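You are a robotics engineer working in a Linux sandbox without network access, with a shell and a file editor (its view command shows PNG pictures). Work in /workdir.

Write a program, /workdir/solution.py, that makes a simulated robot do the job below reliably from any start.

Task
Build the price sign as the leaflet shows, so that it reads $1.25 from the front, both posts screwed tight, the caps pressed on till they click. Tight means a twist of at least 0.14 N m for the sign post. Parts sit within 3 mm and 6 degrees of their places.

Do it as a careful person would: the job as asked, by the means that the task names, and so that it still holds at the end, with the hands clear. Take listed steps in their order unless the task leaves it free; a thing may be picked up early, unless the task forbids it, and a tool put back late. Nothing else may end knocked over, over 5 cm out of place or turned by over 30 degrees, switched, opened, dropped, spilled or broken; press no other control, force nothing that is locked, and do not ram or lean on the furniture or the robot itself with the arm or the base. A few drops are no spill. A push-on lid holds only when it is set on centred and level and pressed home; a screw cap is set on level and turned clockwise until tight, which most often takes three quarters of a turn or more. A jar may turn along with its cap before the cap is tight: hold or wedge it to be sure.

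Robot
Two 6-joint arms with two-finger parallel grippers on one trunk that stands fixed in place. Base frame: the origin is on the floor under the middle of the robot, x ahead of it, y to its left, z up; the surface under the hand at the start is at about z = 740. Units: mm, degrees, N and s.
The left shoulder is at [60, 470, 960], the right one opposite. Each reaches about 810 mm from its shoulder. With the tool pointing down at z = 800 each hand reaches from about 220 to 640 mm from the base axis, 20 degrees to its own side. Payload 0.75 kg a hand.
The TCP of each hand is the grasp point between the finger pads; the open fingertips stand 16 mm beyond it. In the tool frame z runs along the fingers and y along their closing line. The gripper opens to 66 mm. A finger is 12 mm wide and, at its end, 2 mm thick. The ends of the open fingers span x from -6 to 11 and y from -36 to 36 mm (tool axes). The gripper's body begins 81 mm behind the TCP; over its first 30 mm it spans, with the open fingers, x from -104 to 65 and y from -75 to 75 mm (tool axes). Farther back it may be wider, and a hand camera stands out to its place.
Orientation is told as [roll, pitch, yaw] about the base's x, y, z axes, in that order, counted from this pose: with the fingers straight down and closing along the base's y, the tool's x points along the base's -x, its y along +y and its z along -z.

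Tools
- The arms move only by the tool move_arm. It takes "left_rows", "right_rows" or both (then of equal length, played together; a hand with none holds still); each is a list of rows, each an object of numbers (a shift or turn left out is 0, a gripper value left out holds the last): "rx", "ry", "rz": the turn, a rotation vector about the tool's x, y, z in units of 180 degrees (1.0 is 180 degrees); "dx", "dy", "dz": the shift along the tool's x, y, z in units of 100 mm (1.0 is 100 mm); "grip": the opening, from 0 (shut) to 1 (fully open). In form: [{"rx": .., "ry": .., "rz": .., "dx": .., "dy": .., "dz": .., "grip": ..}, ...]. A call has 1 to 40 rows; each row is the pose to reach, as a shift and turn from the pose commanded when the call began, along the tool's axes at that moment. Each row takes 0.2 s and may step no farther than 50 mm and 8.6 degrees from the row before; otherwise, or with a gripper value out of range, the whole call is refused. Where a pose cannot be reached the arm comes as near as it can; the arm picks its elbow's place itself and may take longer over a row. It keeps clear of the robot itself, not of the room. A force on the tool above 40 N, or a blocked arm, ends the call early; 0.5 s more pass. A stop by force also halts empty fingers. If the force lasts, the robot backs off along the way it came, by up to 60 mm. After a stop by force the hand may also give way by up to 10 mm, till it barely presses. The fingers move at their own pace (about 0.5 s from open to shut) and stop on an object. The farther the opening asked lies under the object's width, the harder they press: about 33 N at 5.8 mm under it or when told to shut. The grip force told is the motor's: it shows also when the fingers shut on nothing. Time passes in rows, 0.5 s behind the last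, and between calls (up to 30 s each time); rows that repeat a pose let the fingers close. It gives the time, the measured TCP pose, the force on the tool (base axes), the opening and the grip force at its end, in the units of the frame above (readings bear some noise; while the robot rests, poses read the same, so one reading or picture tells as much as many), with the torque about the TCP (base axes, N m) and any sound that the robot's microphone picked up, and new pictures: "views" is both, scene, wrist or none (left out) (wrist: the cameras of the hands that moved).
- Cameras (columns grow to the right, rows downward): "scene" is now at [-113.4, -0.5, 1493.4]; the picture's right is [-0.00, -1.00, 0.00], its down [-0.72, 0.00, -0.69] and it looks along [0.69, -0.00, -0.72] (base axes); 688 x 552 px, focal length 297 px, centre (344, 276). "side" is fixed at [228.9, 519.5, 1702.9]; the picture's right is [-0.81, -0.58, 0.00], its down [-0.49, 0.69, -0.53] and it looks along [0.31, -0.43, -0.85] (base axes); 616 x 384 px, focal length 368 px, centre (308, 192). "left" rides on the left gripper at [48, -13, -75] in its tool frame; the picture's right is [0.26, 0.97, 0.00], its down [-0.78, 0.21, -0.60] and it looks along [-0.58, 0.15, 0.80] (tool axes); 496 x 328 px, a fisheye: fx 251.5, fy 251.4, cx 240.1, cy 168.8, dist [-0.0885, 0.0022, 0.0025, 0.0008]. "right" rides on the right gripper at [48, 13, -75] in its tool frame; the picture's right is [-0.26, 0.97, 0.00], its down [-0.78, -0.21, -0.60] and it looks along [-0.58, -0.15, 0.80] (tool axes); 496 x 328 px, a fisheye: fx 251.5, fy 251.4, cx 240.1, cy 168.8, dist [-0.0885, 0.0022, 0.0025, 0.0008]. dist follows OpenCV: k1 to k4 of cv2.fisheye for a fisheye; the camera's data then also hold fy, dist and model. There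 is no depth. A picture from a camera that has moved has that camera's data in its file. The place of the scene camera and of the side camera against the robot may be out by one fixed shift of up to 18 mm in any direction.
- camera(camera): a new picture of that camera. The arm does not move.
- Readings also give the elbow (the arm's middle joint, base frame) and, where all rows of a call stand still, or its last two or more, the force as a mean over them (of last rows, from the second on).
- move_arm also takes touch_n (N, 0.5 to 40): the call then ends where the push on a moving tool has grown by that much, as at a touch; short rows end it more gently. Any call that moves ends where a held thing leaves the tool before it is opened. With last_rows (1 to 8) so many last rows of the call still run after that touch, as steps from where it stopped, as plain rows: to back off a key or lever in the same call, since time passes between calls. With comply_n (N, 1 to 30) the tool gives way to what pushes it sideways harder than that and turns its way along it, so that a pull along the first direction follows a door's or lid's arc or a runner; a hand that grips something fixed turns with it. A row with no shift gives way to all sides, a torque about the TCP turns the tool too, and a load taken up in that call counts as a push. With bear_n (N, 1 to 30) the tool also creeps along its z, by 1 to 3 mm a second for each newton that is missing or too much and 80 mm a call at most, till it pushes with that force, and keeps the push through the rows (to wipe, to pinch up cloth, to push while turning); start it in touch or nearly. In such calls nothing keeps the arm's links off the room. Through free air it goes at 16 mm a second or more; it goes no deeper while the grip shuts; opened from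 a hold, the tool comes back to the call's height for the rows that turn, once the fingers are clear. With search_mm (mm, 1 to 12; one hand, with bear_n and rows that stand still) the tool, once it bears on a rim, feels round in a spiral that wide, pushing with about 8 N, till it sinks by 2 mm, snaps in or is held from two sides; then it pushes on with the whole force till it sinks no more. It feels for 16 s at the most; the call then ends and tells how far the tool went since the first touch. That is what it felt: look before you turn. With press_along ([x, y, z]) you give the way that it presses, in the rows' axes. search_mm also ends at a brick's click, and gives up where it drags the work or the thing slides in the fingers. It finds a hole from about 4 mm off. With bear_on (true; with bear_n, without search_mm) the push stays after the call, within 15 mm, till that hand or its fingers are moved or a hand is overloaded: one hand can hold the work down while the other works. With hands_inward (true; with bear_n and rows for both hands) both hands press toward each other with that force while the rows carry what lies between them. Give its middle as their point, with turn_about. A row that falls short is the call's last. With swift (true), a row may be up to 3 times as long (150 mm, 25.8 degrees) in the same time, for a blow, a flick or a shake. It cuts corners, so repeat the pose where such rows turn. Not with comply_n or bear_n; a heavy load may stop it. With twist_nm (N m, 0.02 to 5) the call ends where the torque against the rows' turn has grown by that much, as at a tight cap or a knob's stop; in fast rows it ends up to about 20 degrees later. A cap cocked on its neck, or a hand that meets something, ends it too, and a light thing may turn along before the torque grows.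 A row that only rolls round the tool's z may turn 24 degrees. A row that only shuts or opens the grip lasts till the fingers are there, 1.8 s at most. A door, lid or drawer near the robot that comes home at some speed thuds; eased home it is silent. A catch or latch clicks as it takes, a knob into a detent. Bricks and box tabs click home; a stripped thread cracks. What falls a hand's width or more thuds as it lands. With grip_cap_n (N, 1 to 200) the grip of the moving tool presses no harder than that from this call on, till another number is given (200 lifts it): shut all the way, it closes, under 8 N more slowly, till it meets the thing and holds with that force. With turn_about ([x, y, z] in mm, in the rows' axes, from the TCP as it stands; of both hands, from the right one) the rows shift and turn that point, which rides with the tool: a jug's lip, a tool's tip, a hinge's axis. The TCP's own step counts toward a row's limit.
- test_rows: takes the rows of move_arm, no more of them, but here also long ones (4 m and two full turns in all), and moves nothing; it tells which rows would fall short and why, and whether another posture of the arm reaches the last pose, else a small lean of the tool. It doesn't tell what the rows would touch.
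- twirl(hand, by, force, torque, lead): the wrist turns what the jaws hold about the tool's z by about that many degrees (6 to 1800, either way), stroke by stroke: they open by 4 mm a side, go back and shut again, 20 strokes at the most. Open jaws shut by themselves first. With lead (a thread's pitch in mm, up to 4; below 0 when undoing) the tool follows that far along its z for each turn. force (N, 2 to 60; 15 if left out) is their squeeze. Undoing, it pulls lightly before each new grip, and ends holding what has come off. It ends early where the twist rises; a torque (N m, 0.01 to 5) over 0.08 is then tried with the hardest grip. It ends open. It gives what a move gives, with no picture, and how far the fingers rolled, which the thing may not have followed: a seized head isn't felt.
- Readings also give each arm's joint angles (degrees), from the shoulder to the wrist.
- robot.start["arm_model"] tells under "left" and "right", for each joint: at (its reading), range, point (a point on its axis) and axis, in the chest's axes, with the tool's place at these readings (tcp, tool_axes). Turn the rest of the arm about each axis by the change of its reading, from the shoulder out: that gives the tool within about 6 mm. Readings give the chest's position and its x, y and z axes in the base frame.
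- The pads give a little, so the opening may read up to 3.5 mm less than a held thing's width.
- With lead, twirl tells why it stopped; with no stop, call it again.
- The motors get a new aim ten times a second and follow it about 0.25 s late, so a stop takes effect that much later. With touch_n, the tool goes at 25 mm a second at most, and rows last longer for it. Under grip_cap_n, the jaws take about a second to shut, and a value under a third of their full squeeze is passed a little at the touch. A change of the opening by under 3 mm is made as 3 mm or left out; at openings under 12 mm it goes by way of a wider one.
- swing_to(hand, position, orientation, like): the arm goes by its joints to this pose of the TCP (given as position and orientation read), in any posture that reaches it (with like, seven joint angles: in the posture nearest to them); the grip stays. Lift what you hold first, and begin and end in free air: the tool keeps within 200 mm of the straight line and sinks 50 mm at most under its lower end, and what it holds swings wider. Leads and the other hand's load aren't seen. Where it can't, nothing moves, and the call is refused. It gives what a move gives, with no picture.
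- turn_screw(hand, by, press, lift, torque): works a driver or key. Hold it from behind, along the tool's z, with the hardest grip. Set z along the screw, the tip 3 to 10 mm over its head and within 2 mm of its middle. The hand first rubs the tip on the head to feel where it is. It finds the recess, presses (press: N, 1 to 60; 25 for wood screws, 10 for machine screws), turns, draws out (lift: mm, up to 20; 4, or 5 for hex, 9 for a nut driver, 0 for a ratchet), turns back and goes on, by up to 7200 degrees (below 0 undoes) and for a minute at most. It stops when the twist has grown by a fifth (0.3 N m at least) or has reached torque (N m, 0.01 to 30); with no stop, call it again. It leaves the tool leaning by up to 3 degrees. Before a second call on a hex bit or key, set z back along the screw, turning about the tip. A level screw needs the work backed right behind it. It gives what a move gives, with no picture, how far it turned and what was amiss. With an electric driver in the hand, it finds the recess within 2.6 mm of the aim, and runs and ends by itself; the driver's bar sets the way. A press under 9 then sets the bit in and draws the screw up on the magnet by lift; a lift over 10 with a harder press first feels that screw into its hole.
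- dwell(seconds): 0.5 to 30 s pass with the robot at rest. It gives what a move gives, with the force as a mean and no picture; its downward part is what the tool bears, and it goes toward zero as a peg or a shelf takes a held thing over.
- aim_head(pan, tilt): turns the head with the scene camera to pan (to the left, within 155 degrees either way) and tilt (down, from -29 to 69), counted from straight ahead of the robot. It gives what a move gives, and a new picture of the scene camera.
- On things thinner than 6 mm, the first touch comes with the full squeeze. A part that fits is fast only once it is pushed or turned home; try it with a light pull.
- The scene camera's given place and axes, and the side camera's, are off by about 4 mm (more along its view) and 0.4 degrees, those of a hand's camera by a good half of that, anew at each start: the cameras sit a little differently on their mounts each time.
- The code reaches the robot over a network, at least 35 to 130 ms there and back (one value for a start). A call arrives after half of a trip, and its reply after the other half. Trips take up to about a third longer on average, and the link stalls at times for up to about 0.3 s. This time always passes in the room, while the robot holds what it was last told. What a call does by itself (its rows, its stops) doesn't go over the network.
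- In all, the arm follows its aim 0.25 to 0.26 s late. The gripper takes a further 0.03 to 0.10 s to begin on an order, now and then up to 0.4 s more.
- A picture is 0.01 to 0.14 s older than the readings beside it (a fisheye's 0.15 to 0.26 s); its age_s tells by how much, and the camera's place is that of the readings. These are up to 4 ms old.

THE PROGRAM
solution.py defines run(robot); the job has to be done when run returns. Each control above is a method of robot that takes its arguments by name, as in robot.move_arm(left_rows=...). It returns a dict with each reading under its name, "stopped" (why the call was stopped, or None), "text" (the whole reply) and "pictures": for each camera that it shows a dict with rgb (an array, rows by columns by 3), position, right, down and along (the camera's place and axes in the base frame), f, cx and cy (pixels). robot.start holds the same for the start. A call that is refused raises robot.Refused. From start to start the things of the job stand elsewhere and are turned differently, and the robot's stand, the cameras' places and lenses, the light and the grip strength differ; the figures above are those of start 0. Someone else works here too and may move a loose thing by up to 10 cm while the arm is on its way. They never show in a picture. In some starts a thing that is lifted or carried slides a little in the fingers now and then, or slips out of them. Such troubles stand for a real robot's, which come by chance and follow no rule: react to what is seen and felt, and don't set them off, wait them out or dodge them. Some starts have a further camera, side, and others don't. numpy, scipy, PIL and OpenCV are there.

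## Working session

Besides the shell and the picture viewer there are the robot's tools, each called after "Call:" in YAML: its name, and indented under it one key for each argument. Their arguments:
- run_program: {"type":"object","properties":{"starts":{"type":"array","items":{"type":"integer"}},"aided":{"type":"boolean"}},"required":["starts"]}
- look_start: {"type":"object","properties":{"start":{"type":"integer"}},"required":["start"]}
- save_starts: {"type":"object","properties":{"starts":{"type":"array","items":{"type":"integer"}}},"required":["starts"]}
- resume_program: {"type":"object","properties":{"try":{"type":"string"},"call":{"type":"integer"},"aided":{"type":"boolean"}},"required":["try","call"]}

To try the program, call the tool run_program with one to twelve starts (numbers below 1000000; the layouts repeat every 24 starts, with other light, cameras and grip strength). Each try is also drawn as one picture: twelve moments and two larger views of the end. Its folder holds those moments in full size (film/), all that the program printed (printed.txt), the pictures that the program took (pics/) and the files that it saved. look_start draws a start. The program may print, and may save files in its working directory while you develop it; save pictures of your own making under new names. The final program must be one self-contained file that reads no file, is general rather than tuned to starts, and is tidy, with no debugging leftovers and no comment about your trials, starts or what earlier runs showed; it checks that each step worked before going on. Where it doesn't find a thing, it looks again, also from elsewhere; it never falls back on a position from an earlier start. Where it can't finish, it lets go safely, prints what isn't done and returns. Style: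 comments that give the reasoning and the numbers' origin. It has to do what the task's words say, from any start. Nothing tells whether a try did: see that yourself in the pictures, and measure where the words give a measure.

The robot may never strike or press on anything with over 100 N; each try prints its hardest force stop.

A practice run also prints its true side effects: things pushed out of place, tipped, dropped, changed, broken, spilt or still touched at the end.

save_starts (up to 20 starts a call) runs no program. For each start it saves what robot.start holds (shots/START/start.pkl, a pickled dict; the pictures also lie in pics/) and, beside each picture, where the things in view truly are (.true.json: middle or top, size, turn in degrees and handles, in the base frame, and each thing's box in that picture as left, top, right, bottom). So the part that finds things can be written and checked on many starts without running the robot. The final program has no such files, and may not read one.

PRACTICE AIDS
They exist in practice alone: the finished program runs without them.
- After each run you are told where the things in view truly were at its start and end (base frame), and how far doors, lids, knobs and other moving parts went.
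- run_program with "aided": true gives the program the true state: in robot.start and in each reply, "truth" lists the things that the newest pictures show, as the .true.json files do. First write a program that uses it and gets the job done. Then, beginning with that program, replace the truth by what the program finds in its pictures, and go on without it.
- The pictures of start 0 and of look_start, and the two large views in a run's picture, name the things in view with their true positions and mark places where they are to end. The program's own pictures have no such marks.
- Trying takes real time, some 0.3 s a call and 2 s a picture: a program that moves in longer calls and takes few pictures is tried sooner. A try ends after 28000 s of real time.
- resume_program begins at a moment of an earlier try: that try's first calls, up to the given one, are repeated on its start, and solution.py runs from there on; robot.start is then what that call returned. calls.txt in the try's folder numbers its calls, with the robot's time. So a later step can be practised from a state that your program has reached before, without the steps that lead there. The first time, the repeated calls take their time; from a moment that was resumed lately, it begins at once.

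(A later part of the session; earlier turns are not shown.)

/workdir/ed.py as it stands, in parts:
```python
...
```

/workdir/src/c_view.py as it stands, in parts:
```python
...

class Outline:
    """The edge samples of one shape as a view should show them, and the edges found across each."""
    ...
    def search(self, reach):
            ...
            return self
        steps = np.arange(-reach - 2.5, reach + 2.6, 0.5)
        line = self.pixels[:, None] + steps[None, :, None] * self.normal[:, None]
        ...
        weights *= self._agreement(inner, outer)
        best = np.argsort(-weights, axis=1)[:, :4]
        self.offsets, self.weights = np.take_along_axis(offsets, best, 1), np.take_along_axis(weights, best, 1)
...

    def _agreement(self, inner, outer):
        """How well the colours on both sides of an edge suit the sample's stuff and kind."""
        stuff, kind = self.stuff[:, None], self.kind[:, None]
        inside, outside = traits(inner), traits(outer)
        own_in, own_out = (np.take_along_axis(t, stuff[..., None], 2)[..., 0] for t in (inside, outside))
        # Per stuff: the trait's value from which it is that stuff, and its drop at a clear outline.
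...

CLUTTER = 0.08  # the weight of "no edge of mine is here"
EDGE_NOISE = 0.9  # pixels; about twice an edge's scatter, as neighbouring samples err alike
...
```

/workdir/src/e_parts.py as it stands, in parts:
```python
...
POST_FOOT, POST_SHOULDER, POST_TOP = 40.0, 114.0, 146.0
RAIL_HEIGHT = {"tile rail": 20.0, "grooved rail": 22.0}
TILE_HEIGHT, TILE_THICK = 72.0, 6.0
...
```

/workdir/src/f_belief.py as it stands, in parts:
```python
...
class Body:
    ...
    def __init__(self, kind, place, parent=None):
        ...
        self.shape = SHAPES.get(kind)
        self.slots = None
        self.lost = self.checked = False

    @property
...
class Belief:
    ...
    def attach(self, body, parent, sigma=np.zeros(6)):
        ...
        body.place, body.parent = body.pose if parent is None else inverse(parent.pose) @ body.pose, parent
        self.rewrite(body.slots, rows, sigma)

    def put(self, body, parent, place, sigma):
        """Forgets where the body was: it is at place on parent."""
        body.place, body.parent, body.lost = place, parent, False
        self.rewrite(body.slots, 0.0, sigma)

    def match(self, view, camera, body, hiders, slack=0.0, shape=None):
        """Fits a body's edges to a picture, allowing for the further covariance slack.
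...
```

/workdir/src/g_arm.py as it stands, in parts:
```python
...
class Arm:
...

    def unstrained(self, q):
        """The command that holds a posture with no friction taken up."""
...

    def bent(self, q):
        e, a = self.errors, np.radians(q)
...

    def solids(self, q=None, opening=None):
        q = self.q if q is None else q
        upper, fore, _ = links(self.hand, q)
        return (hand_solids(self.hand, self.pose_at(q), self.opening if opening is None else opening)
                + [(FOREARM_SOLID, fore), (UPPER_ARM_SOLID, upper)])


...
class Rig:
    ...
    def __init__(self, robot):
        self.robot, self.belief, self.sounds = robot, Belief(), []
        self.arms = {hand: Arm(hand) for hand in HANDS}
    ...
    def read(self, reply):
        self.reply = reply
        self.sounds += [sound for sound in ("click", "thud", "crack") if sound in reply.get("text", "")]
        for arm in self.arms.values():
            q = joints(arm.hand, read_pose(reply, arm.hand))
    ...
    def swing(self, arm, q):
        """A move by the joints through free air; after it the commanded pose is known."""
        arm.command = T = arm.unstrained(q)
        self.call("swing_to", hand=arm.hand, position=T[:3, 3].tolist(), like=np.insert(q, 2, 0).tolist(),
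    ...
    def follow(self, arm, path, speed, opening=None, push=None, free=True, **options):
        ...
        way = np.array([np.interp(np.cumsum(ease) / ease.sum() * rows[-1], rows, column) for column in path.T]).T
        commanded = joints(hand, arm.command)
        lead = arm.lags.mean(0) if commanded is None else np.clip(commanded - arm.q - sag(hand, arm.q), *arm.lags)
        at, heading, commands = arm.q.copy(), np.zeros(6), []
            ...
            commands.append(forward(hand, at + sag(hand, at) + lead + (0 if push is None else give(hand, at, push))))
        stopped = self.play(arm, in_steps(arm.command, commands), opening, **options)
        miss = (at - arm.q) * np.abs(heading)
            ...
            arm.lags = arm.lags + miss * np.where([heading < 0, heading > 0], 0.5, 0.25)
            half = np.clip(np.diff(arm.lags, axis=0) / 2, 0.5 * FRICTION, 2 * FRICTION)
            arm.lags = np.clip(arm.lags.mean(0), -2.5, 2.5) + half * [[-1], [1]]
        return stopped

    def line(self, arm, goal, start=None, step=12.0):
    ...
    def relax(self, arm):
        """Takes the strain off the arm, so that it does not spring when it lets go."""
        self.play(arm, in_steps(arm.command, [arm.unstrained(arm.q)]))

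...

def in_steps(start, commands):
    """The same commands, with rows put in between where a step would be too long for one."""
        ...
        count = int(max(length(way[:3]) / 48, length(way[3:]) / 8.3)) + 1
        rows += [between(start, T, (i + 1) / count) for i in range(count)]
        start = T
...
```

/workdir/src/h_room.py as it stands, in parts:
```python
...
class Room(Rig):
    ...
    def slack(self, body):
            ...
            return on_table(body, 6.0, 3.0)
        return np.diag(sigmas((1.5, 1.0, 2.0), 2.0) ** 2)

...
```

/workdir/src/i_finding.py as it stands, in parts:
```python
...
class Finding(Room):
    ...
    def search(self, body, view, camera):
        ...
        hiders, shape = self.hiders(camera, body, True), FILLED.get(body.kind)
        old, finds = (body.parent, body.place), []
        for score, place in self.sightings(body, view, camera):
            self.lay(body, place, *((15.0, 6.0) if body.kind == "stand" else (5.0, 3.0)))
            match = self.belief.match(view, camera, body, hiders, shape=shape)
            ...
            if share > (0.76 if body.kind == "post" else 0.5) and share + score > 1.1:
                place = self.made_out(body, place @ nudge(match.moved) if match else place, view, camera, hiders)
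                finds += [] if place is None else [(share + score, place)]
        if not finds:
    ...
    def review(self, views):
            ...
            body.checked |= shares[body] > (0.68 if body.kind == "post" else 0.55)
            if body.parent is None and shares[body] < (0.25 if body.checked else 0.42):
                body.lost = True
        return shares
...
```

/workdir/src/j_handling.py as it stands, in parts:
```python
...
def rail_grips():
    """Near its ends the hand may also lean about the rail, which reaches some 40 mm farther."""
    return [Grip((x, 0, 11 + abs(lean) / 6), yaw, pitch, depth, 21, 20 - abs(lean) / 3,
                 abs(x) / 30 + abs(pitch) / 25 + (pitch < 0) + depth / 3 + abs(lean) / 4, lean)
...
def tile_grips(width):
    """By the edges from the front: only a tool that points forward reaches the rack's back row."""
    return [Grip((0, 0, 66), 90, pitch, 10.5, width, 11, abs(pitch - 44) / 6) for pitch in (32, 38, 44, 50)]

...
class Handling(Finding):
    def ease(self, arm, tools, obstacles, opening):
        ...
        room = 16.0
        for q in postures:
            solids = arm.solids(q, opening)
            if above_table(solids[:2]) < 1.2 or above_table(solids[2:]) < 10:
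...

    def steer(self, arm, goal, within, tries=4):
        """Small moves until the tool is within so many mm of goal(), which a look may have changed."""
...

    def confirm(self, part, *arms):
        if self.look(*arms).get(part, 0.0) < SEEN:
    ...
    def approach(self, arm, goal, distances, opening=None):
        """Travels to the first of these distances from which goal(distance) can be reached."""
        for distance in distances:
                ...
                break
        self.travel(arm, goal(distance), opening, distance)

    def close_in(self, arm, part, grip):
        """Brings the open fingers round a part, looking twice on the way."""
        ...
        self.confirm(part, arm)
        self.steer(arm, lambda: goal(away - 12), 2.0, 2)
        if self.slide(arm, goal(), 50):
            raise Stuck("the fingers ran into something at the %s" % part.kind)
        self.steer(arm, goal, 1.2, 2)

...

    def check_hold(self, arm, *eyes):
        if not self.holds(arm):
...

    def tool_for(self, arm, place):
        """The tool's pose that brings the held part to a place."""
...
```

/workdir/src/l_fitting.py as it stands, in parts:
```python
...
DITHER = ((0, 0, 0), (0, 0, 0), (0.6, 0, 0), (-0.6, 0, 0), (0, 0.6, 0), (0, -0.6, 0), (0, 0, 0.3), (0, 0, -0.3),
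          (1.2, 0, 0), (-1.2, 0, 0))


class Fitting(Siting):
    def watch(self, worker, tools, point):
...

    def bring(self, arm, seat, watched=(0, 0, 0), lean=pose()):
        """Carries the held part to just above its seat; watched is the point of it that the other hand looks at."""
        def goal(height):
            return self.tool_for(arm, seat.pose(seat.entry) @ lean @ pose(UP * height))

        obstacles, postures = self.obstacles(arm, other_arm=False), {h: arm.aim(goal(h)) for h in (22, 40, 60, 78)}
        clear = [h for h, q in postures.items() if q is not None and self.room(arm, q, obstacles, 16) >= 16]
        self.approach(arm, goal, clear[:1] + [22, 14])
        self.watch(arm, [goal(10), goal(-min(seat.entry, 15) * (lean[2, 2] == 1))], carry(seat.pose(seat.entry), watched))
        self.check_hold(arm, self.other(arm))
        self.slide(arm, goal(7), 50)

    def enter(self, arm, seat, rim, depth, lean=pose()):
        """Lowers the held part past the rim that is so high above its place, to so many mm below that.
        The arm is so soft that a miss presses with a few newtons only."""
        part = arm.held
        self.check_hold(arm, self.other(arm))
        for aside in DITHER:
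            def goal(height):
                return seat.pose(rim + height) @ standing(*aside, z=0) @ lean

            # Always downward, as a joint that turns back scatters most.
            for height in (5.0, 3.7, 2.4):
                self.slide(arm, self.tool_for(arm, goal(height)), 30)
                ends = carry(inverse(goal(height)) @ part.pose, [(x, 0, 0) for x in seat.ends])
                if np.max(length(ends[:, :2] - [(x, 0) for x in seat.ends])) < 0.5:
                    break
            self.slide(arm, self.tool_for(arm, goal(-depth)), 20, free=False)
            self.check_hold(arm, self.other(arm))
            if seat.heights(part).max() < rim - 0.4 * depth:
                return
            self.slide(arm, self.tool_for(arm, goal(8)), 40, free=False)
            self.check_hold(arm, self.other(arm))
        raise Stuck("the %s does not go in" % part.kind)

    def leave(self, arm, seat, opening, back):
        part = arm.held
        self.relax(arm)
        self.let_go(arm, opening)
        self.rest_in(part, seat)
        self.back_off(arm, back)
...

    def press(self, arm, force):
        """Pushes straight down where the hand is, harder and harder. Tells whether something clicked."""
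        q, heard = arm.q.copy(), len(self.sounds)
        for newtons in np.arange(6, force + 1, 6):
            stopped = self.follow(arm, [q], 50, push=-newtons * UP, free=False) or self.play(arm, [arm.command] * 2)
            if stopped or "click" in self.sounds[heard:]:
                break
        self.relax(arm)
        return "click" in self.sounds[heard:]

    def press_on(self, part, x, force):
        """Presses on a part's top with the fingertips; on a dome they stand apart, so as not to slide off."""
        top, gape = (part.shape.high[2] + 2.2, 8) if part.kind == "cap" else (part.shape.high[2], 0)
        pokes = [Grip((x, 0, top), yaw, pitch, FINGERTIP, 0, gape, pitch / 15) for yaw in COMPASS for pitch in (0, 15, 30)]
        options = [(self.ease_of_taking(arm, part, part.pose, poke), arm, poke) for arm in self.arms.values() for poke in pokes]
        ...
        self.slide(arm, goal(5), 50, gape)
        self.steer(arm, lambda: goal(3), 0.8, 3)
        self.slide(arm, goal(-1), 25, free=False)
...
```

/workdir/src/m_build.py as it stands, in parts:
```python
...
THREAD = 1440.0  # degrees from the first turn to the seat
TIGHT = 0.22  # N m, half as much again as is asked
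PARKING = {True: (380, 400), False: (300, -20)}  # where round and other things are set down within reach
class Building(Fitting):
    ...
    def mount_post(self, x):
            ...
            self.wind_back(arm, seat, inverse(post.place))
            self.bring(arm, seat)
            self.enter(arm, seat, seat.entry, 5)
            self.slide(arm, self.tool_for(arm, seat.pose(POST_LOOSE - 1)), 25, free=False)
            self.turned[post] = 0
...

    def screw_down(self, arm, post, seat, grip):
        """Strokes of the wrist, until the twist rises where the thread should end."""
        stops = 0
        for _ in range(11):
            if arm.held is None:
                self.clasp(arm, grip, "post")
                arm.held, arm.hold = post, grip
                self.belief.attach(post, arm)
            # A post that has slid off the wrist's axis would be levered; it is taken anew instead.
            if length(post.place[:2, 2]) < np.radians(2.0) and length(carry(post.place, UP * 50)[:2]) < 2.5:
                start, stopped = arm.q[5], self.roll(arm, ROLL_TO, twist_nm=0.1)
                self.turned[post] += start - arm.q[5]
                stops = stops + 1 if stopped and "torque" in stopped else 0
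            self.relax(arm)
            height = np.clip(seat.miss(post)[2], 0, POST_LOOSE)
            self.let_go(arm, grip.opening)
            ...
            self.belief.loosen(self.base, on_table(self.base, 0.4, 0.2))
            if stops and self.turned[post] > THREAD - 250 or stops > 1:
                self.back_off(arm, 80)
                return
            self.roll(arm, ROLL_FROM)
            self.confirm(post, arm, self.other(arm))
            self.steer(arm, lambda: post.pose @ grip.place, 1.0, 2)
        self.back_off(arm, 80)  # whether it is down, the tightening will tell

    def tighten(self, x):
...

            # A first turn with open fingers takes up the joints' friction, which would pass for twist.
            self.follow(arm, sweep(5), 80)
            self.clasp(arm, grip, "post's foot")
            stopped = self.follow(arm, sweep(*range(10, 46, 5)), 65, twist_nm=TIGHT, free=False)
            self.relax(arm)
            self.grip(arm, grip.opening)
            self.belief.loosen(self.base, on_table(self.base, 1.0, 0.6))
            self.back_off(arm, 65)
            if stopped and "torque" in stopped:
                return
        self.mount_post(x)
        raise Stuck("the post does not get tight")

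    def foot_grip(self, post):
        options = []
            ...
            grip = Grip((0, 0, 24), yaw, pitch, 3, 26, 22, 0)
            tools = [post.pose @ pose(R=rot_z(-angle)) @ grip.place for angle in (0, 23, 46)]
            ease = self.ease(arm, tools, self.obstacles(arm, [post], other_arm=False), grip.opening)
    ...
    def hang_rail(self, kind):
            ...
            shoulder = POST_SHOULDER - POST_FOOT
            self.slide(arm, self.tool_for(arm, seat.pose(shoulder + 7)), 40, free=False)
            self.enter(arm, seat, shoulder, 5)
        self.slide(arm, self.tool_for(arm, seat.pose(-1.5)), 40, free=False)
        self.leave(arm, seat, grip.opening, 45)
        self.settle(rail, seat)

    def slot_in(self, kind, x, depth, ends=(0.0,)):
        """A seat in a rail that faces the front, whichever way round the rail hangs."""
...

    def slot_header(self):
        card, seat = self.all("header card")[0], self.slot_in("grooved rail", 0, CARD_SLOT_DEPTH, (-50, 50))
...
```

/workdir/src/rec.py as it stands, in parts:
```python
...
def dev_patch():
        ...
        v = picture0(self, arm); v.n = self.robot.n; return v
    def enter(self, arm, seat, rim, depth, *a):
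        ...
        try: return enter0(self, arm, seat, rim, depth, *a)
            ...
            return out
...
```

```bash
cd /workdir && cp src/c_view.py /tmp/c_view_old.py && python - <<'E'
from ed import sub, cut
cut('c_view.py','        steps = np.arange(-reach','        best = np.argsort','''        steps = np.arange(-reach - 3.5, reach + 3.6, 0.5)
        line = self.pixels[:, None] + steps[None, :, None] * self.normal[:, None]
        side = (self.normal[:, ::-1] * (1, -1))[:, None]
        light = sum(view.sample(view.light, line + k * side) for k in (-1.2, 0, 1.2)) / 3

        def at(values, by):
            """The values so many pixels outward of each place that is tried for the edge."""
            return values[:, 6 + round(2 * by):len(steps) - 6 + round(2 * by)]

        before, middle, after = (length(at(light, by + 0.5) - at(light, by - 0.5)) for by in (-0.5, 0, 0.5))
        colour = light ** (1 / GAMMA)
        contrast = length(at(colour, 0.5) - at(colour, -0.5)) / np.sqrt(3)
        curve = np.minimum(before - 2 * middle + after, -1e-6)
        offsets = steps[6:-6] + np.clip((before - after) / (4 * curve), -0.25, 0.25)
        weights = ramp(contrast / np.sqrt((at(colour, -1.5) + at(colour, 1.5)).mean(2) / 2 + 25), 0.12, 0.7)
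        weights *= (middle >= before) & (middle > after) & view.sees(at(line, 0).reshape(-1, 2)).reshape(n, -1)
        # A bright background washes the colour out of a rim, so the stuff may show only farther in.
        trait = traits(colour)
        weights *= np.maximum(self._agreement(at(trait, -1.5), at(trait, 1.5)),
                              self._agreement(at(trait, -3), at(trait, 1.5)) * 0.6 * (self.kind == 0)[:, None])
''')
sub('c_view.py','def _agreement(self, inner, outer):','def _agreement(self, inside, outside):')
sub('c_view.py','"""How well the colours on both sides','"""How well the traits on both sides')
sub('c_view.py','        inside, outside = traits(inner), traits(outer)\n','')
E
cat > t54.py <<'E'
from rp import *
import re
newO=Outline; src=open('/tmp/c_view_old.py').read(); ns={}; g=dict(globals()); exec(src[src.index('class Outline'):src.index('CLUTTER =')],g); oldO=g['Outline']
res=collections.defaultdict(list); rng=np.random.default_rng(0)
for d in sorted(glob.glob('runs/016_*')):
    t=open(d+'/log.txt').read()
    L=[(int(m[1]),float(m[2])) for m in re.finditer(r'look #(\d+) [lr]:.*(?:tile|pt)\* (\S+)/\d\d',t)]
    A=[int(m[1]) for m in re.finditer(r'look #(\d+) [lr]',t)]
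    ns=set([n for n,s in L if s<.6][::3][:4]+A[::40])
    for n,job,view,cam in looks(d,lambda n:n in ns):
        Outline=oldO; job.study(view,cam)
        for b in job.bodies:
            if b.missing or length(gap(cam.pose,b.pose)[:3])>400: continue
            h=job.hiders(cam,b); m=[]
            for Outline in (oldO,newO): m.append(job.belief.match(view,cam,b,h,job.slack(b)/9))
            if not all(m) or len(m[1].outline.pixels)<(12 if b.kind=='cap' else 25): continue
            f=[np.nan]*2
            if b.parent is None and b.kind in ('post','cap','tile rail','grooved rail') or 'tile' in b.kind:
                p=b.place; b.place=p@pose((*(rng.choice([-1,1],2)*rng.uniform(15,30,2)),0))
                for i,Outline in enumerate((oldO,newO)):
                    k=job.belief.match(view,cam,b,h,job.slack(b)/9); f[i]=k.share if k and len(k.outline.pixels)>15 else np.nan
                b.place=p
            res[b.kind+'*'*isinstance(b.parent,Arm)].append((m[0].share,m[1].share,length((m[1].moved-m[0].moved)[:3]),*f))
for k,v in res.items():
    v=np.array(v); print('%-14s'%k,len(v),np.percentile(v[:,0],[5,25,50]),np.percentile(v[:,1],[5,25,50]),'d',np.percentile(v[:,2],[50,95]),'false',*(np.nanpercentile(v[:,c],[50,90,100]) for c in (3,4) if np.isfinite(v[:,c]).any()))
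E
python t54.py
```

```text
cap            37 [0.72 0.87 1.  ] [0.72 0.87 1.  ] d [0. 0.] false [0.   0.13 0.29] [0.   0.13 0.29]
post           103 [0.69 0.8  0.86] [0.69 0.8  0.86] d [0. 0.] false [0.25 0.35 0.4 ] [0.25 0.35 0.4 ]
base           60 [0.77 0.91 0.96] [0.77 0.91 0.96] d [0. 0.] false
post*          5 [0.69 0.72 0.72] [0.69 0.72 0.72] d [0. 0.] false
rack           9 [0.9  0.99 1.  ] [0.9  0.99 1.  ] d [0. 0.] false
tile           101 [0.08 0.84 0.92] [0.08 0.84 0.92] d [0. 0.] false [0.15 0.43 0.67] [0.15 0.43 0.67]
point tile     14 [0.57 0.78 0.93] [0.57 0.78 0.93] d [0. 0.] false [0.19 0.63 0.93] [0.19 0.63 0.93]
grooved rail   14 [0.52 0.81 0.87] [0.52 0.81 0.87] d [0. 0.] false [0.33 0.49 0.6 ] [0.33 0.49 0.6 ]
tile*          28 [0.77 0.88 0.92] [0.77 0.88 0.92] d [0. 0.] false [0.25 0.61 0.63] [0.25 0.61 0.63]
tile rail      47 [0.69 0.78 0.82] [0.69 0.78 0.82] d [0. 0.] false [0.2  0.33 0.58] [0.2  0.33 0.58]
point tile*    10 [0.39 0.48 0.7 ] [0.39 0.48 0.7 ] d [0. 0.] false [0.02 0.22 0.28] [0.02 0.22 0.28]
cap*           5 [0.88 0.95 0.95] [0.88 0.95 0.95] d [0. 0.] false
stand          5 [0.96 0.98 0.99] [0.96 0.98 0.99] d [0. 0.] false
foot card      5 [0.93 0.95 0.97] [0.93 0.95 0.97] d [0. 0.] false
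grooved rail*  8 [0.81 0.86 0.87] [0.81 0.86 0.87] d [0. 0.] false
header card    4 [0.94 0.96 0.98] [0.94 0.96 0.98] d [0. 0.] false
tile rail*     2 [0.76 0.79 0.82] [0.76 0.79 0.82] d [0. 0.] false [0.21 0.37 0.41] [0.21 0.37 0.41]
```

```bash
cd /workdir && sed -i 's/^import re$/import re, rp/; s/Outline=oldO; job/rp.Outline=oldO; job/; s/for Outline in (oldO,newO)/for rp.Outline in (oldO,newO)/; s/for i,Outline in enumerate/for i,rp.Outline in enumerate/' t54.py && python t54.py; python rp.py 16 32 699; python rp.py 16 32 720
```

```text
cap            37 [0.71 0.87 1.  ] [0.71 0.9  1.  ] d [0.   0.13] false [0.   0.06 0.6 ] [0.   0.13 0.58]
post           103 [0.7  0.8  0.86] [0.7  0.8  0.86] d [0. 0.] false [0.21 0.37 0.37] [0.21 0.37 0.37]
base           59 [0.74 0.89 0.96] [0.74 0.91 0.96] d [0.01 0.21] false
post*          5 [0.69 0.72 0.72] [0.69 0.72 0.72] d [0. 0.] false
rack           9 [0.9  0.99 1.  ] [0.9  0.99 1.  ] d [0.   0.01] false
tile           101 [0.07 0.77 0.89] [0.07 0.84 0.93] d [0.02 0.21] false [0.15 0.38 0.62] [0.17 0.4  0.64]
point tile     14 [0.52 0.71 0.81] [0.57 0.78 0.92] d [0.02 0.07] false [0.12 0.61 0.78] [0.12 0.63 0.93]
grooved rail   13 [0.68 0.81 0.89] [0.68 0.81 0.87] d [0.   0.03] false [0.35 0.43 0.57] [0.35 0.49 0.59]
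tile*          28 [0.18 0.43 0.53] [0.77 0.89 0.93] d [0.12 2.03] false [0.12 0.49 0.68] [0.11 0.54 0.67]
tile rail      47 [0.71 0.77 0.82] [0.71 0.78 0.82] d [0.01 0.06] false [0.2  0.32 0.46] [0.22 0.32 0.46]
point tile*    10 [0.34 0.41 0.48] [0.38 0.48 0.69] d [0.05 1.86] false [0.02 0.16 0.19] [0.02 0.2  0.29]
cap*           5 [0.81 0.86 0.9 ] [0.88 0.95 0.95] d [0.05 0.32] false
stand          5 [0.96 0.98 0.99] [0.96 0.98 0.99] d [0.   0.01] false
foot card      5 [0.93 0.95 0.96] [0.93 0.95 0.96] d [0.   0.02] false
grooved rail*  8 [0.81 0.86 0.87] [0.81 0.86 0.87] d [0.02 0.06] false
header card    3 [0.94 0.96 0.98] [0.97 0.97 0.98] d [0.01 0.02] false
tile rail*     2 [0.8  0.81 0.84] [0.77 0.8  0.83] d [1.22 2.28] false [0.05 0.09 0.1 ] [0.18 0.24 0.25]
699 base 0.98/44 d2.0, stand 1.00/44 d0.5, head 0.93/41 d0.2, foot 0.98/28 d0.1, tile 0.75/95 d1.5, tile* 0.88/89 d1.5, post 0.83/64 d0.3, post 0.91/77 d0.2, Trail 0.88/186 d3.7, tile 0.79/85 d1.1, pt 0.85/51 d0.9
720 stand 1.00/46 d0.2, head 0.95/39 d0.1, foot 0.91/33 d0.0, tile* 0.71/72 d11.4
```

```bash
cd /workdir && cat > t55.py <<'E'
from dev import *; exec(source()); import re
for d in sorted(glob.glob('runs/016_*')):
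    t=open(d+'/log.txt').read()
    C=[(int(m[1])) for m in re.finditer(r"<clasp #(\d+) t=\S+ \(\"post's foot",t)]
    heads=[int(m[1]) for m in re.finditer(r"== tightening the \w+ post #(\d+)",t)]
    first=[min(c for c in C if c>h) for h in heads if any(c>h for c in C)]
    rec={n:(kw,r) for name,kw,r,n in stream(d) if name=='move_arm' and any(c-1<=n<=c+1 for c in first)}
    for c in first:
        kw,r=rec[c+1]; h='left' if 'left_rows' in kw else 'right'; a=rec[c][1]
        turn_=gap(read_pose(a,h),read_pose(r,h)); 
        print(d[-2:],h[0],'T0',a[h+'_torque'],'T1',r[h+'_torque'],'F',r[h+'_contact_force'],'turn %.0f'%length(turn_[3:]),'w',a[h+'_grip_width'],r[h+'_grip_width'],'stop' if r['stopped'] else '')
E
python t55.py; python t48.py 016 | cut -c1-200 | head -26
```

```text
24 l T0 [0.35, -0.22, 0.13] T1 [-0.07, -0.2, 0.65] F [-13.7, 6.0, 1.9] turn 38 w 24.6 24.6 
24 l T0 [0.07, -0.23, 0.17] T1 [-0.08, -0.24, 0.52] F [-7.2, 3.2, -0.4] turn 39 w 25.1 24.8 
25 l T0 [0.1, -0.26, 0.13] T1 [0.03, -0.08, 0.03] F [1.8, -0.5, -0.6] turn 38 w 24.8 22.6 stop
25 l T0 [0.09, -0.07, 0.14] T1 [0.03, -0.17, 0.28] F [-8.3, 4.9, 0.4] turn 40 w 24.8 23.7 
27 l T0 [0.1, -0.24, 0.32] T1 [-0.1, -0.08, 0.4] F [-14.7, 4.7, 2.2] turn 40 w 24.8 23.0 
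27 l T0 [0.02, 0.01, -0.06] T1 [-0.05, 0.1, -0.1] F [2.0, 0.6, 1.2] turn 4 w 24.6 24.6 stop
30 l T0 [-0.01, -0.18, 0.24] T1 [-0.16, -0.18, 0.34] F [-11.1, 2.2, 0.3] turn 40 w 24.8 22.8 
30 l T0 [0.16, -0.09, 0.14] T1 [-0.07, -0.21, 0.49] F [-9.1, 4.3, 3.1] turn 39 w 25.2 24.7 
32 l T0 [0.28, -0.08, 0.09] T1 [0.24, -0.12, 0.18] F [7.6, -11.9, -2.9] turn 40 w 24.9 25.2 
32 l T0 [0.12, 0.0, -0.12] T1 [0.16, 0.19, -0.42] F [5.8, -0.4, 1.9] turn 13 w 24.6 24.9 stop
34 l T0 [-0.06, -0.13, -0.14] T1 [-0.2, -0.16, -0.35] F [-3.0, 8.0, 0.1] turn 4 w 24.8 24.8 stop
34 l T0 [0.1, -0.01, -0.05] T1 [0.0, 0.18, -0.12] F [2.4, -0.9, -1.1] turn 21 w 24.8 24.8 stop
36 l T0 [0.24, 0.14, 0.28] T1 [-0.05, -0.12, 0.47] F [13.0, -15.4, -6.5] turn 38 w 24.4 22.3 
36 l T0 [0.14, -0.2, 0.11] T1 [-0.04, -0.13, 0.32] F [-7.0, 4.3, 0.5] turn 39 w 25.2 24.9 
38 l T0 [0.26, -0.19, 0.18] T1 [-0.02, -0.13, 0.36] F [-13.8, 4.2, 2.6] turn 39 w 24.8 23.2 
38 l T0 [-0.04, 0.02, 0.06] T1 [-0.13, 0.05, 0.0] F [0.6, -0.2, 0.8] turn 10 w 24.8 25.0 stop
41 l T0 [0.06, -0.27, 0.37] T1 [-0.15, -0.09, 0.45] F [-13.6, 7.5, 2.3] turn 39 w 24.8 24.0 
41 l T0 [0.06, -0.07, 0.08] T1 [-0.16, -0.35, 0.17] F [-2.1, 0.6, 0.0] turn 38 w 24.8 24.8 stop
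42 l T0 [-0.04, -0.19, 0.19] T1 [-0.06, -0.21, 0.26] F [-2.2, 1.0, 1.0] turn 39 w 24.6 22.0 stop
42 l T0 [0.08, -0.19, 0.24] T1 [0.04, -0.11, 0.28] F [-9.0, 1.8, -1.3] turn 40 w 24.6 23.5 
45 l T0 [0.16, -0.3, 0.33] T1 [-0.03, -0.17, 0.36] F [-16.1, 7.5, 3.5] turn 39 w 24.7 24.0 
45 l T0 [-0.04, -0.36, 0.3] T1 [-0.07, -0.16, 0.31] F [-10.2, 2.0, 0.2] turn 41 w 24.7 23.3 
47 l T0 [0.28, -0.14, 0.18] T1 [0.07, -0.17, 0.57] F [7.5, -12.2, -5.4] turn 39 w 25.0 24.6 
47 l T0 [0.0, -0.29, 0.34] T1 [0.06, -0.19, 0.48] F [-11.8, 4.0, 2.1] turn 40 w 24.6 22.7 
24 
   sR 324(0.07,w11.7) 323(0.02,w11.7) 324(0.02,w11.8) 325(0.00,w11.7) 143!(0.02,w11.7)
   sL 325(-0.02,w11.7) 324(0.01,w11.8) 324(0.02,w11.5) 323(-0.01,w11.5) 164!(0.00,w11.5)
25 
   sR 323(0.02,w11.8) 323(0.05,w11.8) 324(-0.01,w11.8) 323(0.02,w11.8) 151!(-0.04,w11.8)
   sL 322(0.04,w11.8) 322(0.08,w11.8) 322(0.08,w11.8) 321(0.09,w11.8) 272!(-0.10,w11.8)
   tL 63!(-0.10,w11.8)
27 
   sR 324(0.00,w11.7) 323(0.04,w11.7) 324(0.05,w11.7) 324(0.01,w11.7) 238!(-0.08,w11.7)
   sL 324(0.14,w11.7) 324(0.00,w11.5) 324(0.01,w11.7) 324(-0.01,w11.7) 189!(-0.07,w11.7)
   tR 10!(-0.03,w11.7)
30 
   sR 323(0.01,w11.6) 322(0.03,w11.7) 323(0.03,w11.7) 324(-0.02,w11.7) 151!(-0.06,w11.7)
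   sL 322(0.09,w11.6) 323(0.14,w11.6) 323(-0.03,w11.7) 322(0.03,w11.7) 217!(-0.03,w11.6)
   tR 10!(-0.11,w11.7)
32 
   sR 324(0.04,w11.8)
   sL 324(0.10,w11.8) 322(0.09,w11.5) 321(0.08,w11.8) 322(0.07,w11.5) 170!(-0.07,w11.5)
   tR 323(0.06,w11.5) 323(0.06,w11.8) 323(0.11,w11.8) 18!(-0.13,w11.8)
34 
   sR 324(0.04,w11.6) 324(0.04,w11.6) 324(0.02,w11.6) 324(0.03,w11.8) 150!(-0.05,w11.6)
   sL 324(-0.01,w11.6) 323(0.00,w11.6) 322(0.01,w11.6) 320(0.06,w11.6) 185!(-0.09,w11.6)
36 
   sR 323(0.00,w11.6) 323(0.06,w11.6) 323(-0.01,w11.6) 323(0.03,w11.6) 177!(-0.06,w11.6)
   sL 324(0.02,w11.9) 323(0.02,w11.6) 324(-0.02,w11.6) 323(0.09,w11.6) 322(0.19,w5.5) 10!(-0.03,w11.6)
   tL 171!(-0.03,w11.6)
```

```bash
cd /workdir && cat > t56.py <<'E'
import mock; from mock import *
import json
ys={}
for s in range(24):
    R=world(s,Job); ys.setdefault(round(R.all('rack')[0].pose[1,3]),s)
for y,s in sorted(ys.items()):
    R=world(s,Job); R.bodies=[b for b in R.bodies if b.kind in('rack','tile','point tile','stand')]
    out=[]
    for sign in PRICE:
        t=R.tiles[sign]; w=t.shape.high[0]*2
        gs=[Grip((0,0,66),90,p,10.5,w,11,0) for p in (20,26,32,38,44,50,56,62)]
        out.append(sign+':'+' '.join('%d(%.1f)'%(g.pitch,e) for g in gs for e in [R.ease_of_taking(R.right,t,t.pose,g)] if e is not None))
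    print(y,*out,sep='\n   ')
# reach at the sign: largest wrist distance
for p in (32,38,44,50):
    g=Grip((0,0,66),90,p,10.5,36,11,0)
    T=pose((0,0,740+16.2+40+20+7))@g.place; w=T[:3,3]-T[:3,2]*200
    hi=w[2]+75-960
    print(p,'wrist y %.0f z %.0f'%(w[1],w[2]),'radius at q2=26: low %.0f  high %.0f'%(np.sqrt(602**2-(w[2]-960)**2),np.sqrt(602**2-hi**2)))
print(length(UPPER_ARM+rot_y(26)@(UP*300)),length(UPPER_ARM+rot_y(20)@(UP*300)))
E
python t56.py; grep -h "== the tile \\$" -B0 runs/016_start4[15]/log.txt; for s in 41 45; do grep "end base\|>take.*point" runs/016_start$s/log.txt | cut -c1-200 | head -3; done
```

```text
-240
   $:20(3.8) 26(3.3) 32(2.1) 38(1.1) 44(0.8) 50(1.1) 56(2.0) 62(3.1)
   1:20(3.6) 26(3.8) 32(3.5) 38(2.1) 44(1.0) 56(0.7) 62(1.5)
   .:20(5.0) 26(3.8) 32(2.5) 56(2.7) 62(3.1)
   2:26(2.4) 32(3.1) 38(3.6) 44(3.0) 50(2.3) 56(2.2) 62(2.6)
   5:20(3.2) 26(3.8) 32(3.8) 38(3.1) 44(2.6) 50(2.6) 56(3.0) 62(3.7)
-190
   $:20(3.8) 26(3.8) 32(2.9) 38(2.0) 44(1.6) 50(1.8) 56(2.4) 62(3.4)
   1:20(2.8) 26(3.5) 32(3.8) 38(3.0) 44(1.9) 50(1.3) 56(1.4) 62(2.0)
   .:20(5.0) 26(4.5) 32(3.2) 38(2.3) 44(1.9) 50(2.3) 56(3.1) 62(4.2)
   2:32(1.7) 38(2.4) 44(2.8) 50(3.1) 56(3.1) 62(3.2)
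   5:20(1.8) 26(2.6) 32(3.0) 38(3.3) 44(3.5) 50(3.4) 56(3.5) 62(3.4)
-140
   $:20(3.3) 26(3.8) 32(3.8) 38(3.0) 44(2.5) 50(2.5) 56(3.0) 62(3.7)
   1:26(2.5) 32(3.2) 38(3.7) 44(2.9) 50(2.2) 56(2.1) 62(2.5)
   .:20(5.0) 26(5.0) 32(4.1) 38(3.2) 44(2.8) 50(2.9) 56(3.5) 62(4.5)
   2:44(1.2) 50(1.7) 56(2.0) 62(2.0)
   5:32(1.4) 38(2.0) 44(2.3) 50(2.4) 56(2.4) 62(2.3)
32 wrist y -109 z 1069 radius at q2=26: low 592  high 573
38 wrist y -127 z 1057 radius at q2=26: low 594  high 577
44 wrist y -144 z 1043 radius at q2=26: low 596  high 581
50 wrist y -159 z 1027 radius at q2=26: low 598  high 585
600.8421094955208 604.0922711529997
   end base [0.00 0.00 0.00 0.00 0.00 0.00] est [342.  123.3 754.5] true@759 [344.0, 125.0, 755.0] yaw -47.0 tilt 0
 >take #602 t=889.9 ('right', 'point tile', array([ 0.,  0., 66.]), 90, 50, 'est [ 593.  -327.8  779.5] true@602 [588.0, -318.0, 780.0] yaw -90.0 tilt 0')
 >take #694 t=1015.3 ('right', 'point tile', array([ 0.,  0., 66.]), 90, 50, 'est [360.6 163.7 869.2] true@694 [355.0, 171.0, 870.0] yaw -28.0 tilt 8')
 >take #697 t=1022.4 ('right', 'point tile', array([ 0.,  0., 66.]), 90, 50, 'est [360.6 163.8 870.1] true@696 [355.0, 171.0, 870.0] yaw -28.0 tilt 8')
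```

```bash
cd /workdir && python - <<'E'
from ed import sub, cut
# ---- arm
sub('g_arm.py','''        self.sounds += [sound for sound in ("click", "thud", "crack") if sound in reply.get("text", "")]
''','''        heard = [line for line in reply.get("text", "").split("\\n") if line.startswith("heard")]
        self.clicks += any("snap" in line or "click" in line for line in heard)
''')
sub('g_arm.py','self.robot, self.belief, self.sounds = robot, Belief(), []','self.robot, self.belief, self.clicks = robot, Belief(), 0')
cut('g_arm.py','        commanded = joints(hand, arm.command)\n        lead','        stopped = self.play(arm, in_steps(arm.command, commands), opening','''        stops = [(arm.q, np.zeros(6))]
        for q in way:
            at, heading = stops[-1]
            # Starting a joint scatters it by 0.12 degrees, so for less it is left alone.
            moves = (np.abs(q - at) > 0.12) | (np.sign(q - at) * heading > 0)
            stops.append((np.where(moves, q, at), np.where(moves, np.sign(q - at), heading)))
        headings = np.array([heading for _, heading in stops])
        # Most of the friction is taken up before a joint sets out, since a long row is aimed less exactly.
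        waiting, commands = 0.7 * headings[np.abs(headings).argmax(0), range(6)], []
        for at, heading in stops:
            strain = np.zeros(6) if push is None else give(hand, at, push)
            lead = np.where(heading != 0, heading, waiting + (waiting == 0) * np.clip(strain / FRICTION, -1, 1))
            commands.append(arm.leading(at, lead * arm.friction() + strain))
''')
sub('g_arm.py','''            half = np.clip(np.diff(arm.lags, axis=0) / 2, 0.5 * FRICTION, 2 * FRICTION)
            arm.lags = np.clip(arm.lags.mean(0), -2.5, 2.5) + half * [[-1], [1]]
        return stopped
''','''            friction = np.clip(arm.friction(), 0.5 * FRICTION, 2 * FRICTION)
            arm.lags = np.clip(arm.lags.mean(0), -2.5, 2.5) + np.outer((-1, 1), friction)
        return stopped

    def creep(self, arm, by):
        """Turns some joints by a little. The others are commanded to the middle of their friction, where they
        keep quite still. A lead that has not yet moved a joint is kept, so that the next call adds to it."""
        way, commanded = np.sign(by), joints(arm.hand, arm.command)
        built = 0.0 if commanded is None else commanded - arm.q - sag(arm.hand, arm.q) - arm.lags.mean(0)
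        lead = way * np.clip(way * built, 0.75 * arm.friction(), arm.friction() + 0.12)
        return self.play(arm, in_steps(arm.command, [arm.leading(arm.q, lead), arm.leading(arm.q + by, lead)], 4.0))
''')
cut('g_arm.py','    def unstrained(self, q):','    def bent','''    def friction(self):
        return (self.lags[1] - self.lags[0]) / 2

    def leading(self, q, lead=0.0):
        """The command that holds a posture with so many degrees of friction or strain taken up."""
        return forward(self.hand, q + sag(self.hand, q) + self.lags.mean(0) + lead)

''')
sub('g_arm.py','arm.command = T = arm.unstrained(q)','arm.command = T = arm.leading(q)')
sub('g_arm.py','[arm.unstrained(arm.q)]','[arm.leading(arm.q)]')
cut('g_arm.py','def in_steps(','        rows += [between','''def in_steps(start, commands, longest=48.0):
    """The same commands, with rows put in between where a step would be too long for one."""
    rows = []
    for T in commands:
        way = gap(start, T)
        count = int(max(length(way[:3]) / longest, length(way[3:]) / 8.3)) + 1
''')
sub('g_arm.py','''    def solids(self, q=None, opening=None):
        q = self.q if q is None else q
        upper, fore, _ = links(self.hand, q)
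        return (hand_solids(self.hand, self.pose_at(q), self.opening if opening is None else opening)
                + [(FOREARM_SOLID, fore), (UPPER_ARM_SOLID, upper)])
''','''    def solids(self, q=None, opening=None, tool=None):
        q = self.q if q is None else q
        upper, fore, _ = links(self.hand, q)
        tool, opening = self.pose_at(q) if tool is None else tool, self.opening if opening is None else opening
        return hand_solids(self.hand, tool, opening) + [(FOREARM_SOLID, fore), (UPPER_ARM_SOLID, upper)]
''')
# ---- handling
sub('j_handling.py','''        for q in postures:
            solids = arm.solids(q, opening)''','''        for q, T in zip(postures, tools):
            solids = arm.solids(q, opening, T)''')
sub('j_handling.py','11 + abs(lean) / 6','11 + abs(lean) / 4.5')
sub('j_handling.py','for pitch in (32, 38, 44, 50)]','for pitch in (32, 38, 44, 50, 56)]')
cut('j_handling.py','    def steer(','    def confirm','''    def steer(self, arm, goal, shift, angle, tries=2):
        """Small moves until the tool is within so many mm and degrees of a pose. Tells whether it was so at once."""
        for done in range(tries):
            miss = gap(arm.pose, goal)
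            if length(miss[:3]) < shift and length(miss[3:]) < angle:
                return done == 0
            self.slide(arm, goal, 40)
        return False

''')
sub('j_handling.py','self.steer(arm, lambda: goal(away - 12), 2.0, 2)','self.steer(arm, goal(away - 12), 2.0, 2.0)')
sub('j_handling.py','self.steer(arm, goal, 1.2, 2)','self.steer(arm, goal(), 1.2, 1.2)')
cut('j_handling.py','    def check_hold(','    def tool_for','''    def check_hold(self, arm, *eyes, jolted=True):
        if not self.holds(arm):
            raise Stuck("the %s has slipped out" % arm.held.kind)
        self.belief.loosen(arm.held, self.slack(arm.held) / (9 if jolted else 60))
        self.confirm(arm.held, arm, *eyes)

''')
# ---- belief, room, finding
sub('f_belief.py','''        self.slots = None
        self.lost = self.checked = False
''','''        self.slots = self.play = None  # play: the mm and degrees by which it can move once it is fitted
        self.lost = self.checked = False
''')
sub('f_belief.py','''        self.rewrite(body.slots, rows, sigma)

''','''        body.play = None
        self.rewrite(body.slots, rows, sigma)

''')
sub('f_belief.py','body.place, body.parent, body.lost = place, parent, False','body.place, body.parent, body.lost, body.play = place, parent, False, None')
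sub('f_belief.py','''    def match(self, view''','''    def pin(self, body, place, play):
        """The body is fitted to its parent, so it helps to place the cameras and cannot drift off."""
        self.put(body, body.parent, place, play)
        body.play = play

    def match(self, view''')
sub('h_room.py','return np.diag(sigmas((1.5, 1.0, 2.0), 2.0) ** 2)','return np.diag((sigmas((1.5, 1.0, 2.0), 2.0) if body.play is None else body.play) ** 2)')
sub('i_finding.py','''            if body.parent is None and shares[body] < (0.25 if body.checked else 0.42):
''','''            vouched = any(shares[other] > 0.6 for other in plain if other.rides_on(body))
            if body.parent is None and shares[body] < (0.25 if body.checked else 0.42) and not vouched:
''')
sub('i_finding.py','''        old, finds = (body.parent, body.place), []
        for score, place in self.sightings''','''        old, finds = (body.parent, body.place), []
        facing = body.pose[:3, 0] if self.riders(body) else None
        for score, place in self.sightings''')
sub('i_finding.py','''                place = self.made_out(body, place @ nudge(match.moved) if match else place, view, camera, hiders)
''','''                place = place @ nudge(match.moved) if match else place
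                if body.kind == "base" and facing is not None:  # what is built on it may hide its slot
                    place = place @ pose(R=rot_z(180 * (place[:3, 0] @ facing < 0)))
                else:
                    place = self.made_out(body, place, view, camera, hiders)
''')
# ---- fitting
cut('l_fitting.py','    def bring(','    def leave(','''    def bring(self, arm, seat, watched=(0, 0, 0), lean=pose()):
        """Carries the held part to just above its seat; watched is the point of it that the other hand looks at."""
        def goal(height):
            return self.tool_for(arm, seat.pose(seat.entry) @ lean @ pose(UP * height))

        obstacles, postures = self.obstacles(arm, other_arm=False), {h: arm.aim(goal(h)) for h in (22, 40, 60, 78)}
        clear = [h for h, q in postures.items() if q is not None and self.room(arm, q, obstacles, 16) >= 16]
        height = self.approach(arm, goal, clear[:1] + [22, 14])
        self.watch(arm, [goal(10), goal(-min(seat.entry, 15) * (lean[2, 2] == 1))], carry(seat.pose(seat.entry), watched))
        self.check_seat(arm, seat)
        if height > 22:  # it has to pass close by its neighbours
            self.steer(arm, goal(height - 4), 2.0, 1.5)
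        self.slide(arm, goal(HOVER), 50)
        if length(gap(arm.pose, goal(HOVER))[:3]) > 12:
            raise Stuck("the %s ran into something" % arm.held.kind)

    def check_seat(self, arm, seat, jolted=True):
        self.check_hold(arm, self.other(arm), jolted=jolted)
        if seat.parent.missing:
            raise Stuck("the %s is not where it was" % seat.parent.kind)

    def fine_turns(self, arm, move, lever):
        """The joints' turns that move the held part by so much in its own axes, and the mm by which each of them
        shifts its ends, which lie lever mm from its middle. The elbow rests, as its friction is coarse."""
        weights = np.array([1, 1, 1, 0.1, 0.1, np.radians(lever)])
        J = weights[:, None] * (transfer(arm.held.place) @ jacobian(arm.hand, arm.q))
        by = np.linalg.solve(J.T @ J + np.diag(RELUCTANCE ** 2), J.T @ (weights * move))
        return by, np.abs(by) * length(J[[0, 1, 5]].T)

    def line_up(self, arm, seat, goal):
        """Trims the arm until the shoulder alone would lower the held part onto goal. Gives how far off it was."""
        offs = []
        for _ in range(5):
            by, shifts = self.fine_turns(arm, gap(arm.held.pose, goal), max(*seat.ends, 8))
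            shifts[1] = 0.0
            offs.append(length(shifts))
            if offs[-1] < 0.25:
                break
            self.creep(arm, by * (shifts > 0.1))
        return offs[0]

    def lower(self, arm, seat, height):
        """Brings the held part to a height over its seat by the shoulder alone, whose arc is close to upright."""
        rate = ((seat.pose()[:3, 2] @ arm.held.pose[:3, :3]) @ (transfer(arm.held.place) @ jacobian(arm.hand, arm.q))[:3, 1])
        self.creep(arm, np.eye(6)[1] * (height - seat.heights(arm.held).mean()) / rate)

    def enter(self, arm, seat, rim, depth, lean=pose(), shove=0.0):
        """Lowers the held part past the rim that is so high above its place, to so many mm below that; halfway
        it may be shoved along x. The arm is so soft that a miss presses with a few newtons only."""
        part = arm.held
        for aside in DITHER:
            def goal():
                return seat.pose(rim) @ standing(*aside, z=0) @ lean

            for looks in range(4):
                self.check_seat(arm, seat, jolted=looks == 0)
                near = looks > 0 or self.steer(arm, self.tool_for(arm, shifted(goal(), HOVER * UP)), 4.0, 1.2)
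                # The gears' play does not show in the readings, so a large trim needs another look.
                if self.line_up(arm, seat, goal()) < 0.7 and near:
                    break
            self.lower(arm, seat, rim + 2.5)
            self.line_up(arm, seat, goal())
            self.lower(arm, seat, rim - depth / 2)
            if shove:
                by, shifts = self.fine_turns(arm, np.eye(6)[0] * shove, 8)
                self.creep(arm, by * (shifts > 1))
            self.lower(arm, seat, rim - depth)
            self.check_seat(arm, seat)
            if seat.heights(part).max() < rim - 0.45 * depth:
                return
            for _ in range(2):
                self.lower(arm, seat, rim + HOVER)
        raise Stuck("the %s does not go in" % part.kind)

''')
sub('l_fitting.py','''class Fitting(''','''HOVER = 7.0  # mm over a rim from which a part is lined up; a move by all joints may miss by half of that
# How unwillingly each joint is used to trim, in mm of miss that a degree is worth; the forearm's roll has much play.
RELUCTANCE = np.array([0.3, 0.0, 100.0, 1.2, 0.2, 0.1])


class Fitting(''')
sub('l_fitting.py','''(1.2, 0, 0), (-1.2, 0, 0))

''','''(1.2, 0, 0), (-1.2, 0, 0))
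''')
sub('j_handling.py','''        self.travel(arm, goal(distance), opening, distance)
''','''        self.travel(arm, goal(distance), opening, distance)
        return distance
''')
sub('j_handling.py','from which goal(distance) can be reached."""','from which goal(distance) can be reached, and gives it."""')
cut('l_fitting.py','    def press(self','        pokes = ','''    def press(self, arm, force):
        """Pushes straight down where the hand is, harder and harder. Tells whether something clicked."""
        clicks = self.clicks
        for newtons in np.arange(6, force + 1, 5):
            stopped = self.follow(arm, [arm.q], 50, push=-newtons * UP, free=False) or self.play(arm, [arm.command] * 2)
            if stopped or self.clicks > clicks:
                break
        self.relax(arm)
        return self.clicks > clicks

    def press_on(self, part, x, force):
        """Presses on a part's top with the fingertips; on a dome they stand apart, so as not to slide off."""
        top, gape = part.shape.high[2], 8 * (part.kind == "cap")
''')
sub('l_fitting.py','self.steer(arm, lambda: goal(3), 0.8, 3)','self.steer(arm, goal(3), 1.0, 1.0, 3)')
# ---- build
sub('m_build.py','self.steer(arm, lambda: post.pose @ grip.place, 1.0, 2)','self.steer(arm, post.pose @ grip.place, 1.0, 1.0)')
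cut('m_build.py','    def screw_down(','            self.relax(arm)\n            height','''    def screw_down(self, arm, post, seat, grip):
        """Strokes of the wrist, until the twist rises where the thread should end, and at once again in a new grip."""
        stops = 0
        for _ in range(16):
            if arm.held is None:
                self.clasp(arm, grip, "post")
                arm.held, arm.hold = post, grip
                self.belief.attach(post, arm)
            # A post that is off the wrist's axis would be levered; it is taken anew instead.
            if length(post.place[:2, 2]) < np.radians(2.0) and length(carry(post.place, UP * 50)[:2]) < 2.5:
                start, stopped = arm.q[5], self.roll(arm, ROLL_TO, twist_nm=0.1)
                stroke = (start - arm.q[5]) * (1 if self.holds(arm) else 0.5)  # it may have rolled out of the pads
                self.turned[post] += stroke
                stops = (stops if stroke < 90 else 0) + 1 if self.holds(arm) and "torque" in (stopped or "") else 0
''')
sub('m_build.py','''            if stops and self.turned[post] > THREAD - 250 or stops > 1:
                self.back_off(arm, 80)
                return
''','''            if stops >= (2 if self.turned[post] > THREAD - 300 else 4) or self.turned[post] > 2 * THREAD:
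                break
''')
sub('m_build.py',"self.back_off(arm, 80)  # whether it is down, the tightening will tell","self.back_off(arm, 80)  # if it is not down, the tightening will tell")
cut('m_build.py','            # A first turn with open','        self.mount_post(x)\n        raise','''            self.clasp(arm, grip, "post's foot")
            self.follow(arm, sweep(*range(4, 29, 4)), 50, free=False)
            tight = self.reply[arm.hand + "_torque"][2] > TIGHT and arm.opening > grip.width - 5
            self.relax(arm)
            self.grip(arm, grip.opening)
            self.belief.loosen(self.base, on_table(self.base, 3.0, 1.5))
            self.back_off(arm, 65)
            self.confirm(post, arm)
            if tight and post.place[2, 3] < POST_SEAT + 2:
                self.belief.pin(post, self.post_seat(x).place, sigmas(0.2, (0.1, 0.1, 0)))
                return
''')
sub('m_build.py','for angle in (0, 23, 46)]','for angle in (0, 15, 30)]')
sub('m_build.py','''TIGHT = 0.22  # N m, half as much again as is asked''','''TIGHT = 0.23  # N m; with the joints' friction a loose post reads up to 0.21, a tight one 0.27 and more''')
sub('m_build.py','''        self.leave(arm, seat, grip.opening, 45)
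        self.settle(rail, seat)
''','''        self.leave(arm, seat, grip.opening, 45)
        self.settle(rail, seat)
        self.belief.pin(rail, seat.place, sigmas((0.4, 0.4, 0.2), (0.3, 0.1, 0.2)))
''')
sub('m_build.py','''            self.slide(arm, self.tool_for(arm, seat.pose(shoulder + 7)), 40''','''            self.slide(arm, self.tool_for(arm, seat.pose(shoulder + HOVER)), 40''')
sub('m_build.py','''        self.bring(arm, seat)
        self.enter(arm, seat, seat.entry, 6, pose(R=rot_y(4)))  # a corner first
''','''        # The slot is only 1 mm longer than the tile. So a corner goes in first, well short of the slot's end,
        # and is then shoved against that end. The lean also keeps the tile off its neighbour on the way down.
        lean = pose((-1.2, 0, 0), rot_y(4))
        self.bring(arm, seat, lean=lean)
        self.enter(arm, seat, seat.entry, 6, lean, shove=5)
''')
sub('l_fitting.py','goal(-min(seat.entry, 15) * (lean[2, 2] == 1))','goal(-min(seat.entry, 15) * (lean[2, 2] > 0.99))')
cut('m_build.py','            self.enter(arm, seat, seat.entry, 5)\n            self.slide(arm, self.tool_for(arm, seat.pose(1))','    def slot_header','''            self.enter(arm, seat, seat.entry, 4)
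            self.slide(arm, self.tool_for(arm, seat.pose(1.5)), 25, free=False)
            clicked = self.press(arm, 36)
            self.leave(arm, seat, grip.opening, 40)
        # The cap may have slid up between the pads; on its top the fingers can press as hard as the arm may.
        clicked = clicked or self.press_on(cap, 0, 51)
        seat.spin_like(cap.pose)
        if not clicked:
            raise Stuck("the cap does not click on")
        self.confirm(cap, *self.arms.values())

''')
sub('rec.py','''def enter(self, arm, seat, rim, depth, *a):''','''def enter(self, arm, seat, rim, depth, *a, **k):''')
sub('rec.py','''enter0(self, arm, seat, rim, depth, *a)''','''enter0(self, arm, seat, rim, depth, *a, **k)''')
sub('rec.py',"(('slide', Rig), ('check_hold', Handling))","(('slide', Rig), ('creep', Rig), ('check_hold', Handling))")
sub('rec.py',"if name != 'slide' else ''","if name == 'check_hold' else ''")
sub('rec.py',"    trace(Rig, 'relax'","    trace(Fitting, 'line_up', None, lambda R, o, *a: round(o, 2))\n    trace(Fitting, 'lower', lambda R, a, s, h: h)\n    trace(Rig, 'relax'")
E
grep -n "sounds\|unstrained" src/*.py mock.py; sed -n '/def press_cap/,/def slot_header/p' src/m_build.py
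```

```text
mock.py:31:        if k.get('push') is not None and abs(k['push'][2])>10: self.sounds.append('click')
    def press_cap(self, x):
        cap, rest, clicked = self.pick("cap", x), POST_SHOULDER + RAIL_HEIGHT["grooved rail"], False
        seat = Seat(self.pick("post", x), (0, 0, rest), POST_TOP - rest)
        if cap.parent is not seat.parent:
            arm, grip = self.fetch_for(cap, seat, Errand(spun("cap", seat.pose(1)), 32))
            self.bring(arm, seat)
            self.enter(arm, seat, seat.entry, 4)
            self.slide(arm, self.tool_for(arm, seat.pose(1.5)), 25, free=False)
            clicked = self.press(arm, 36)
            self.leave(arm, seat, grip.opening, 40)
        # The cap may have slid up between the pads; on its top the fingers can press as hard as the arm may.
        clicked = clicked or self.press_on(cap, 0, 51)
        seat.spin_like(cap.pose)
        if not clicked:
            raise Stuck("the cap does not click on")
        self.confirm(cap, *self.arms.values())

    def slot_header(self):
```

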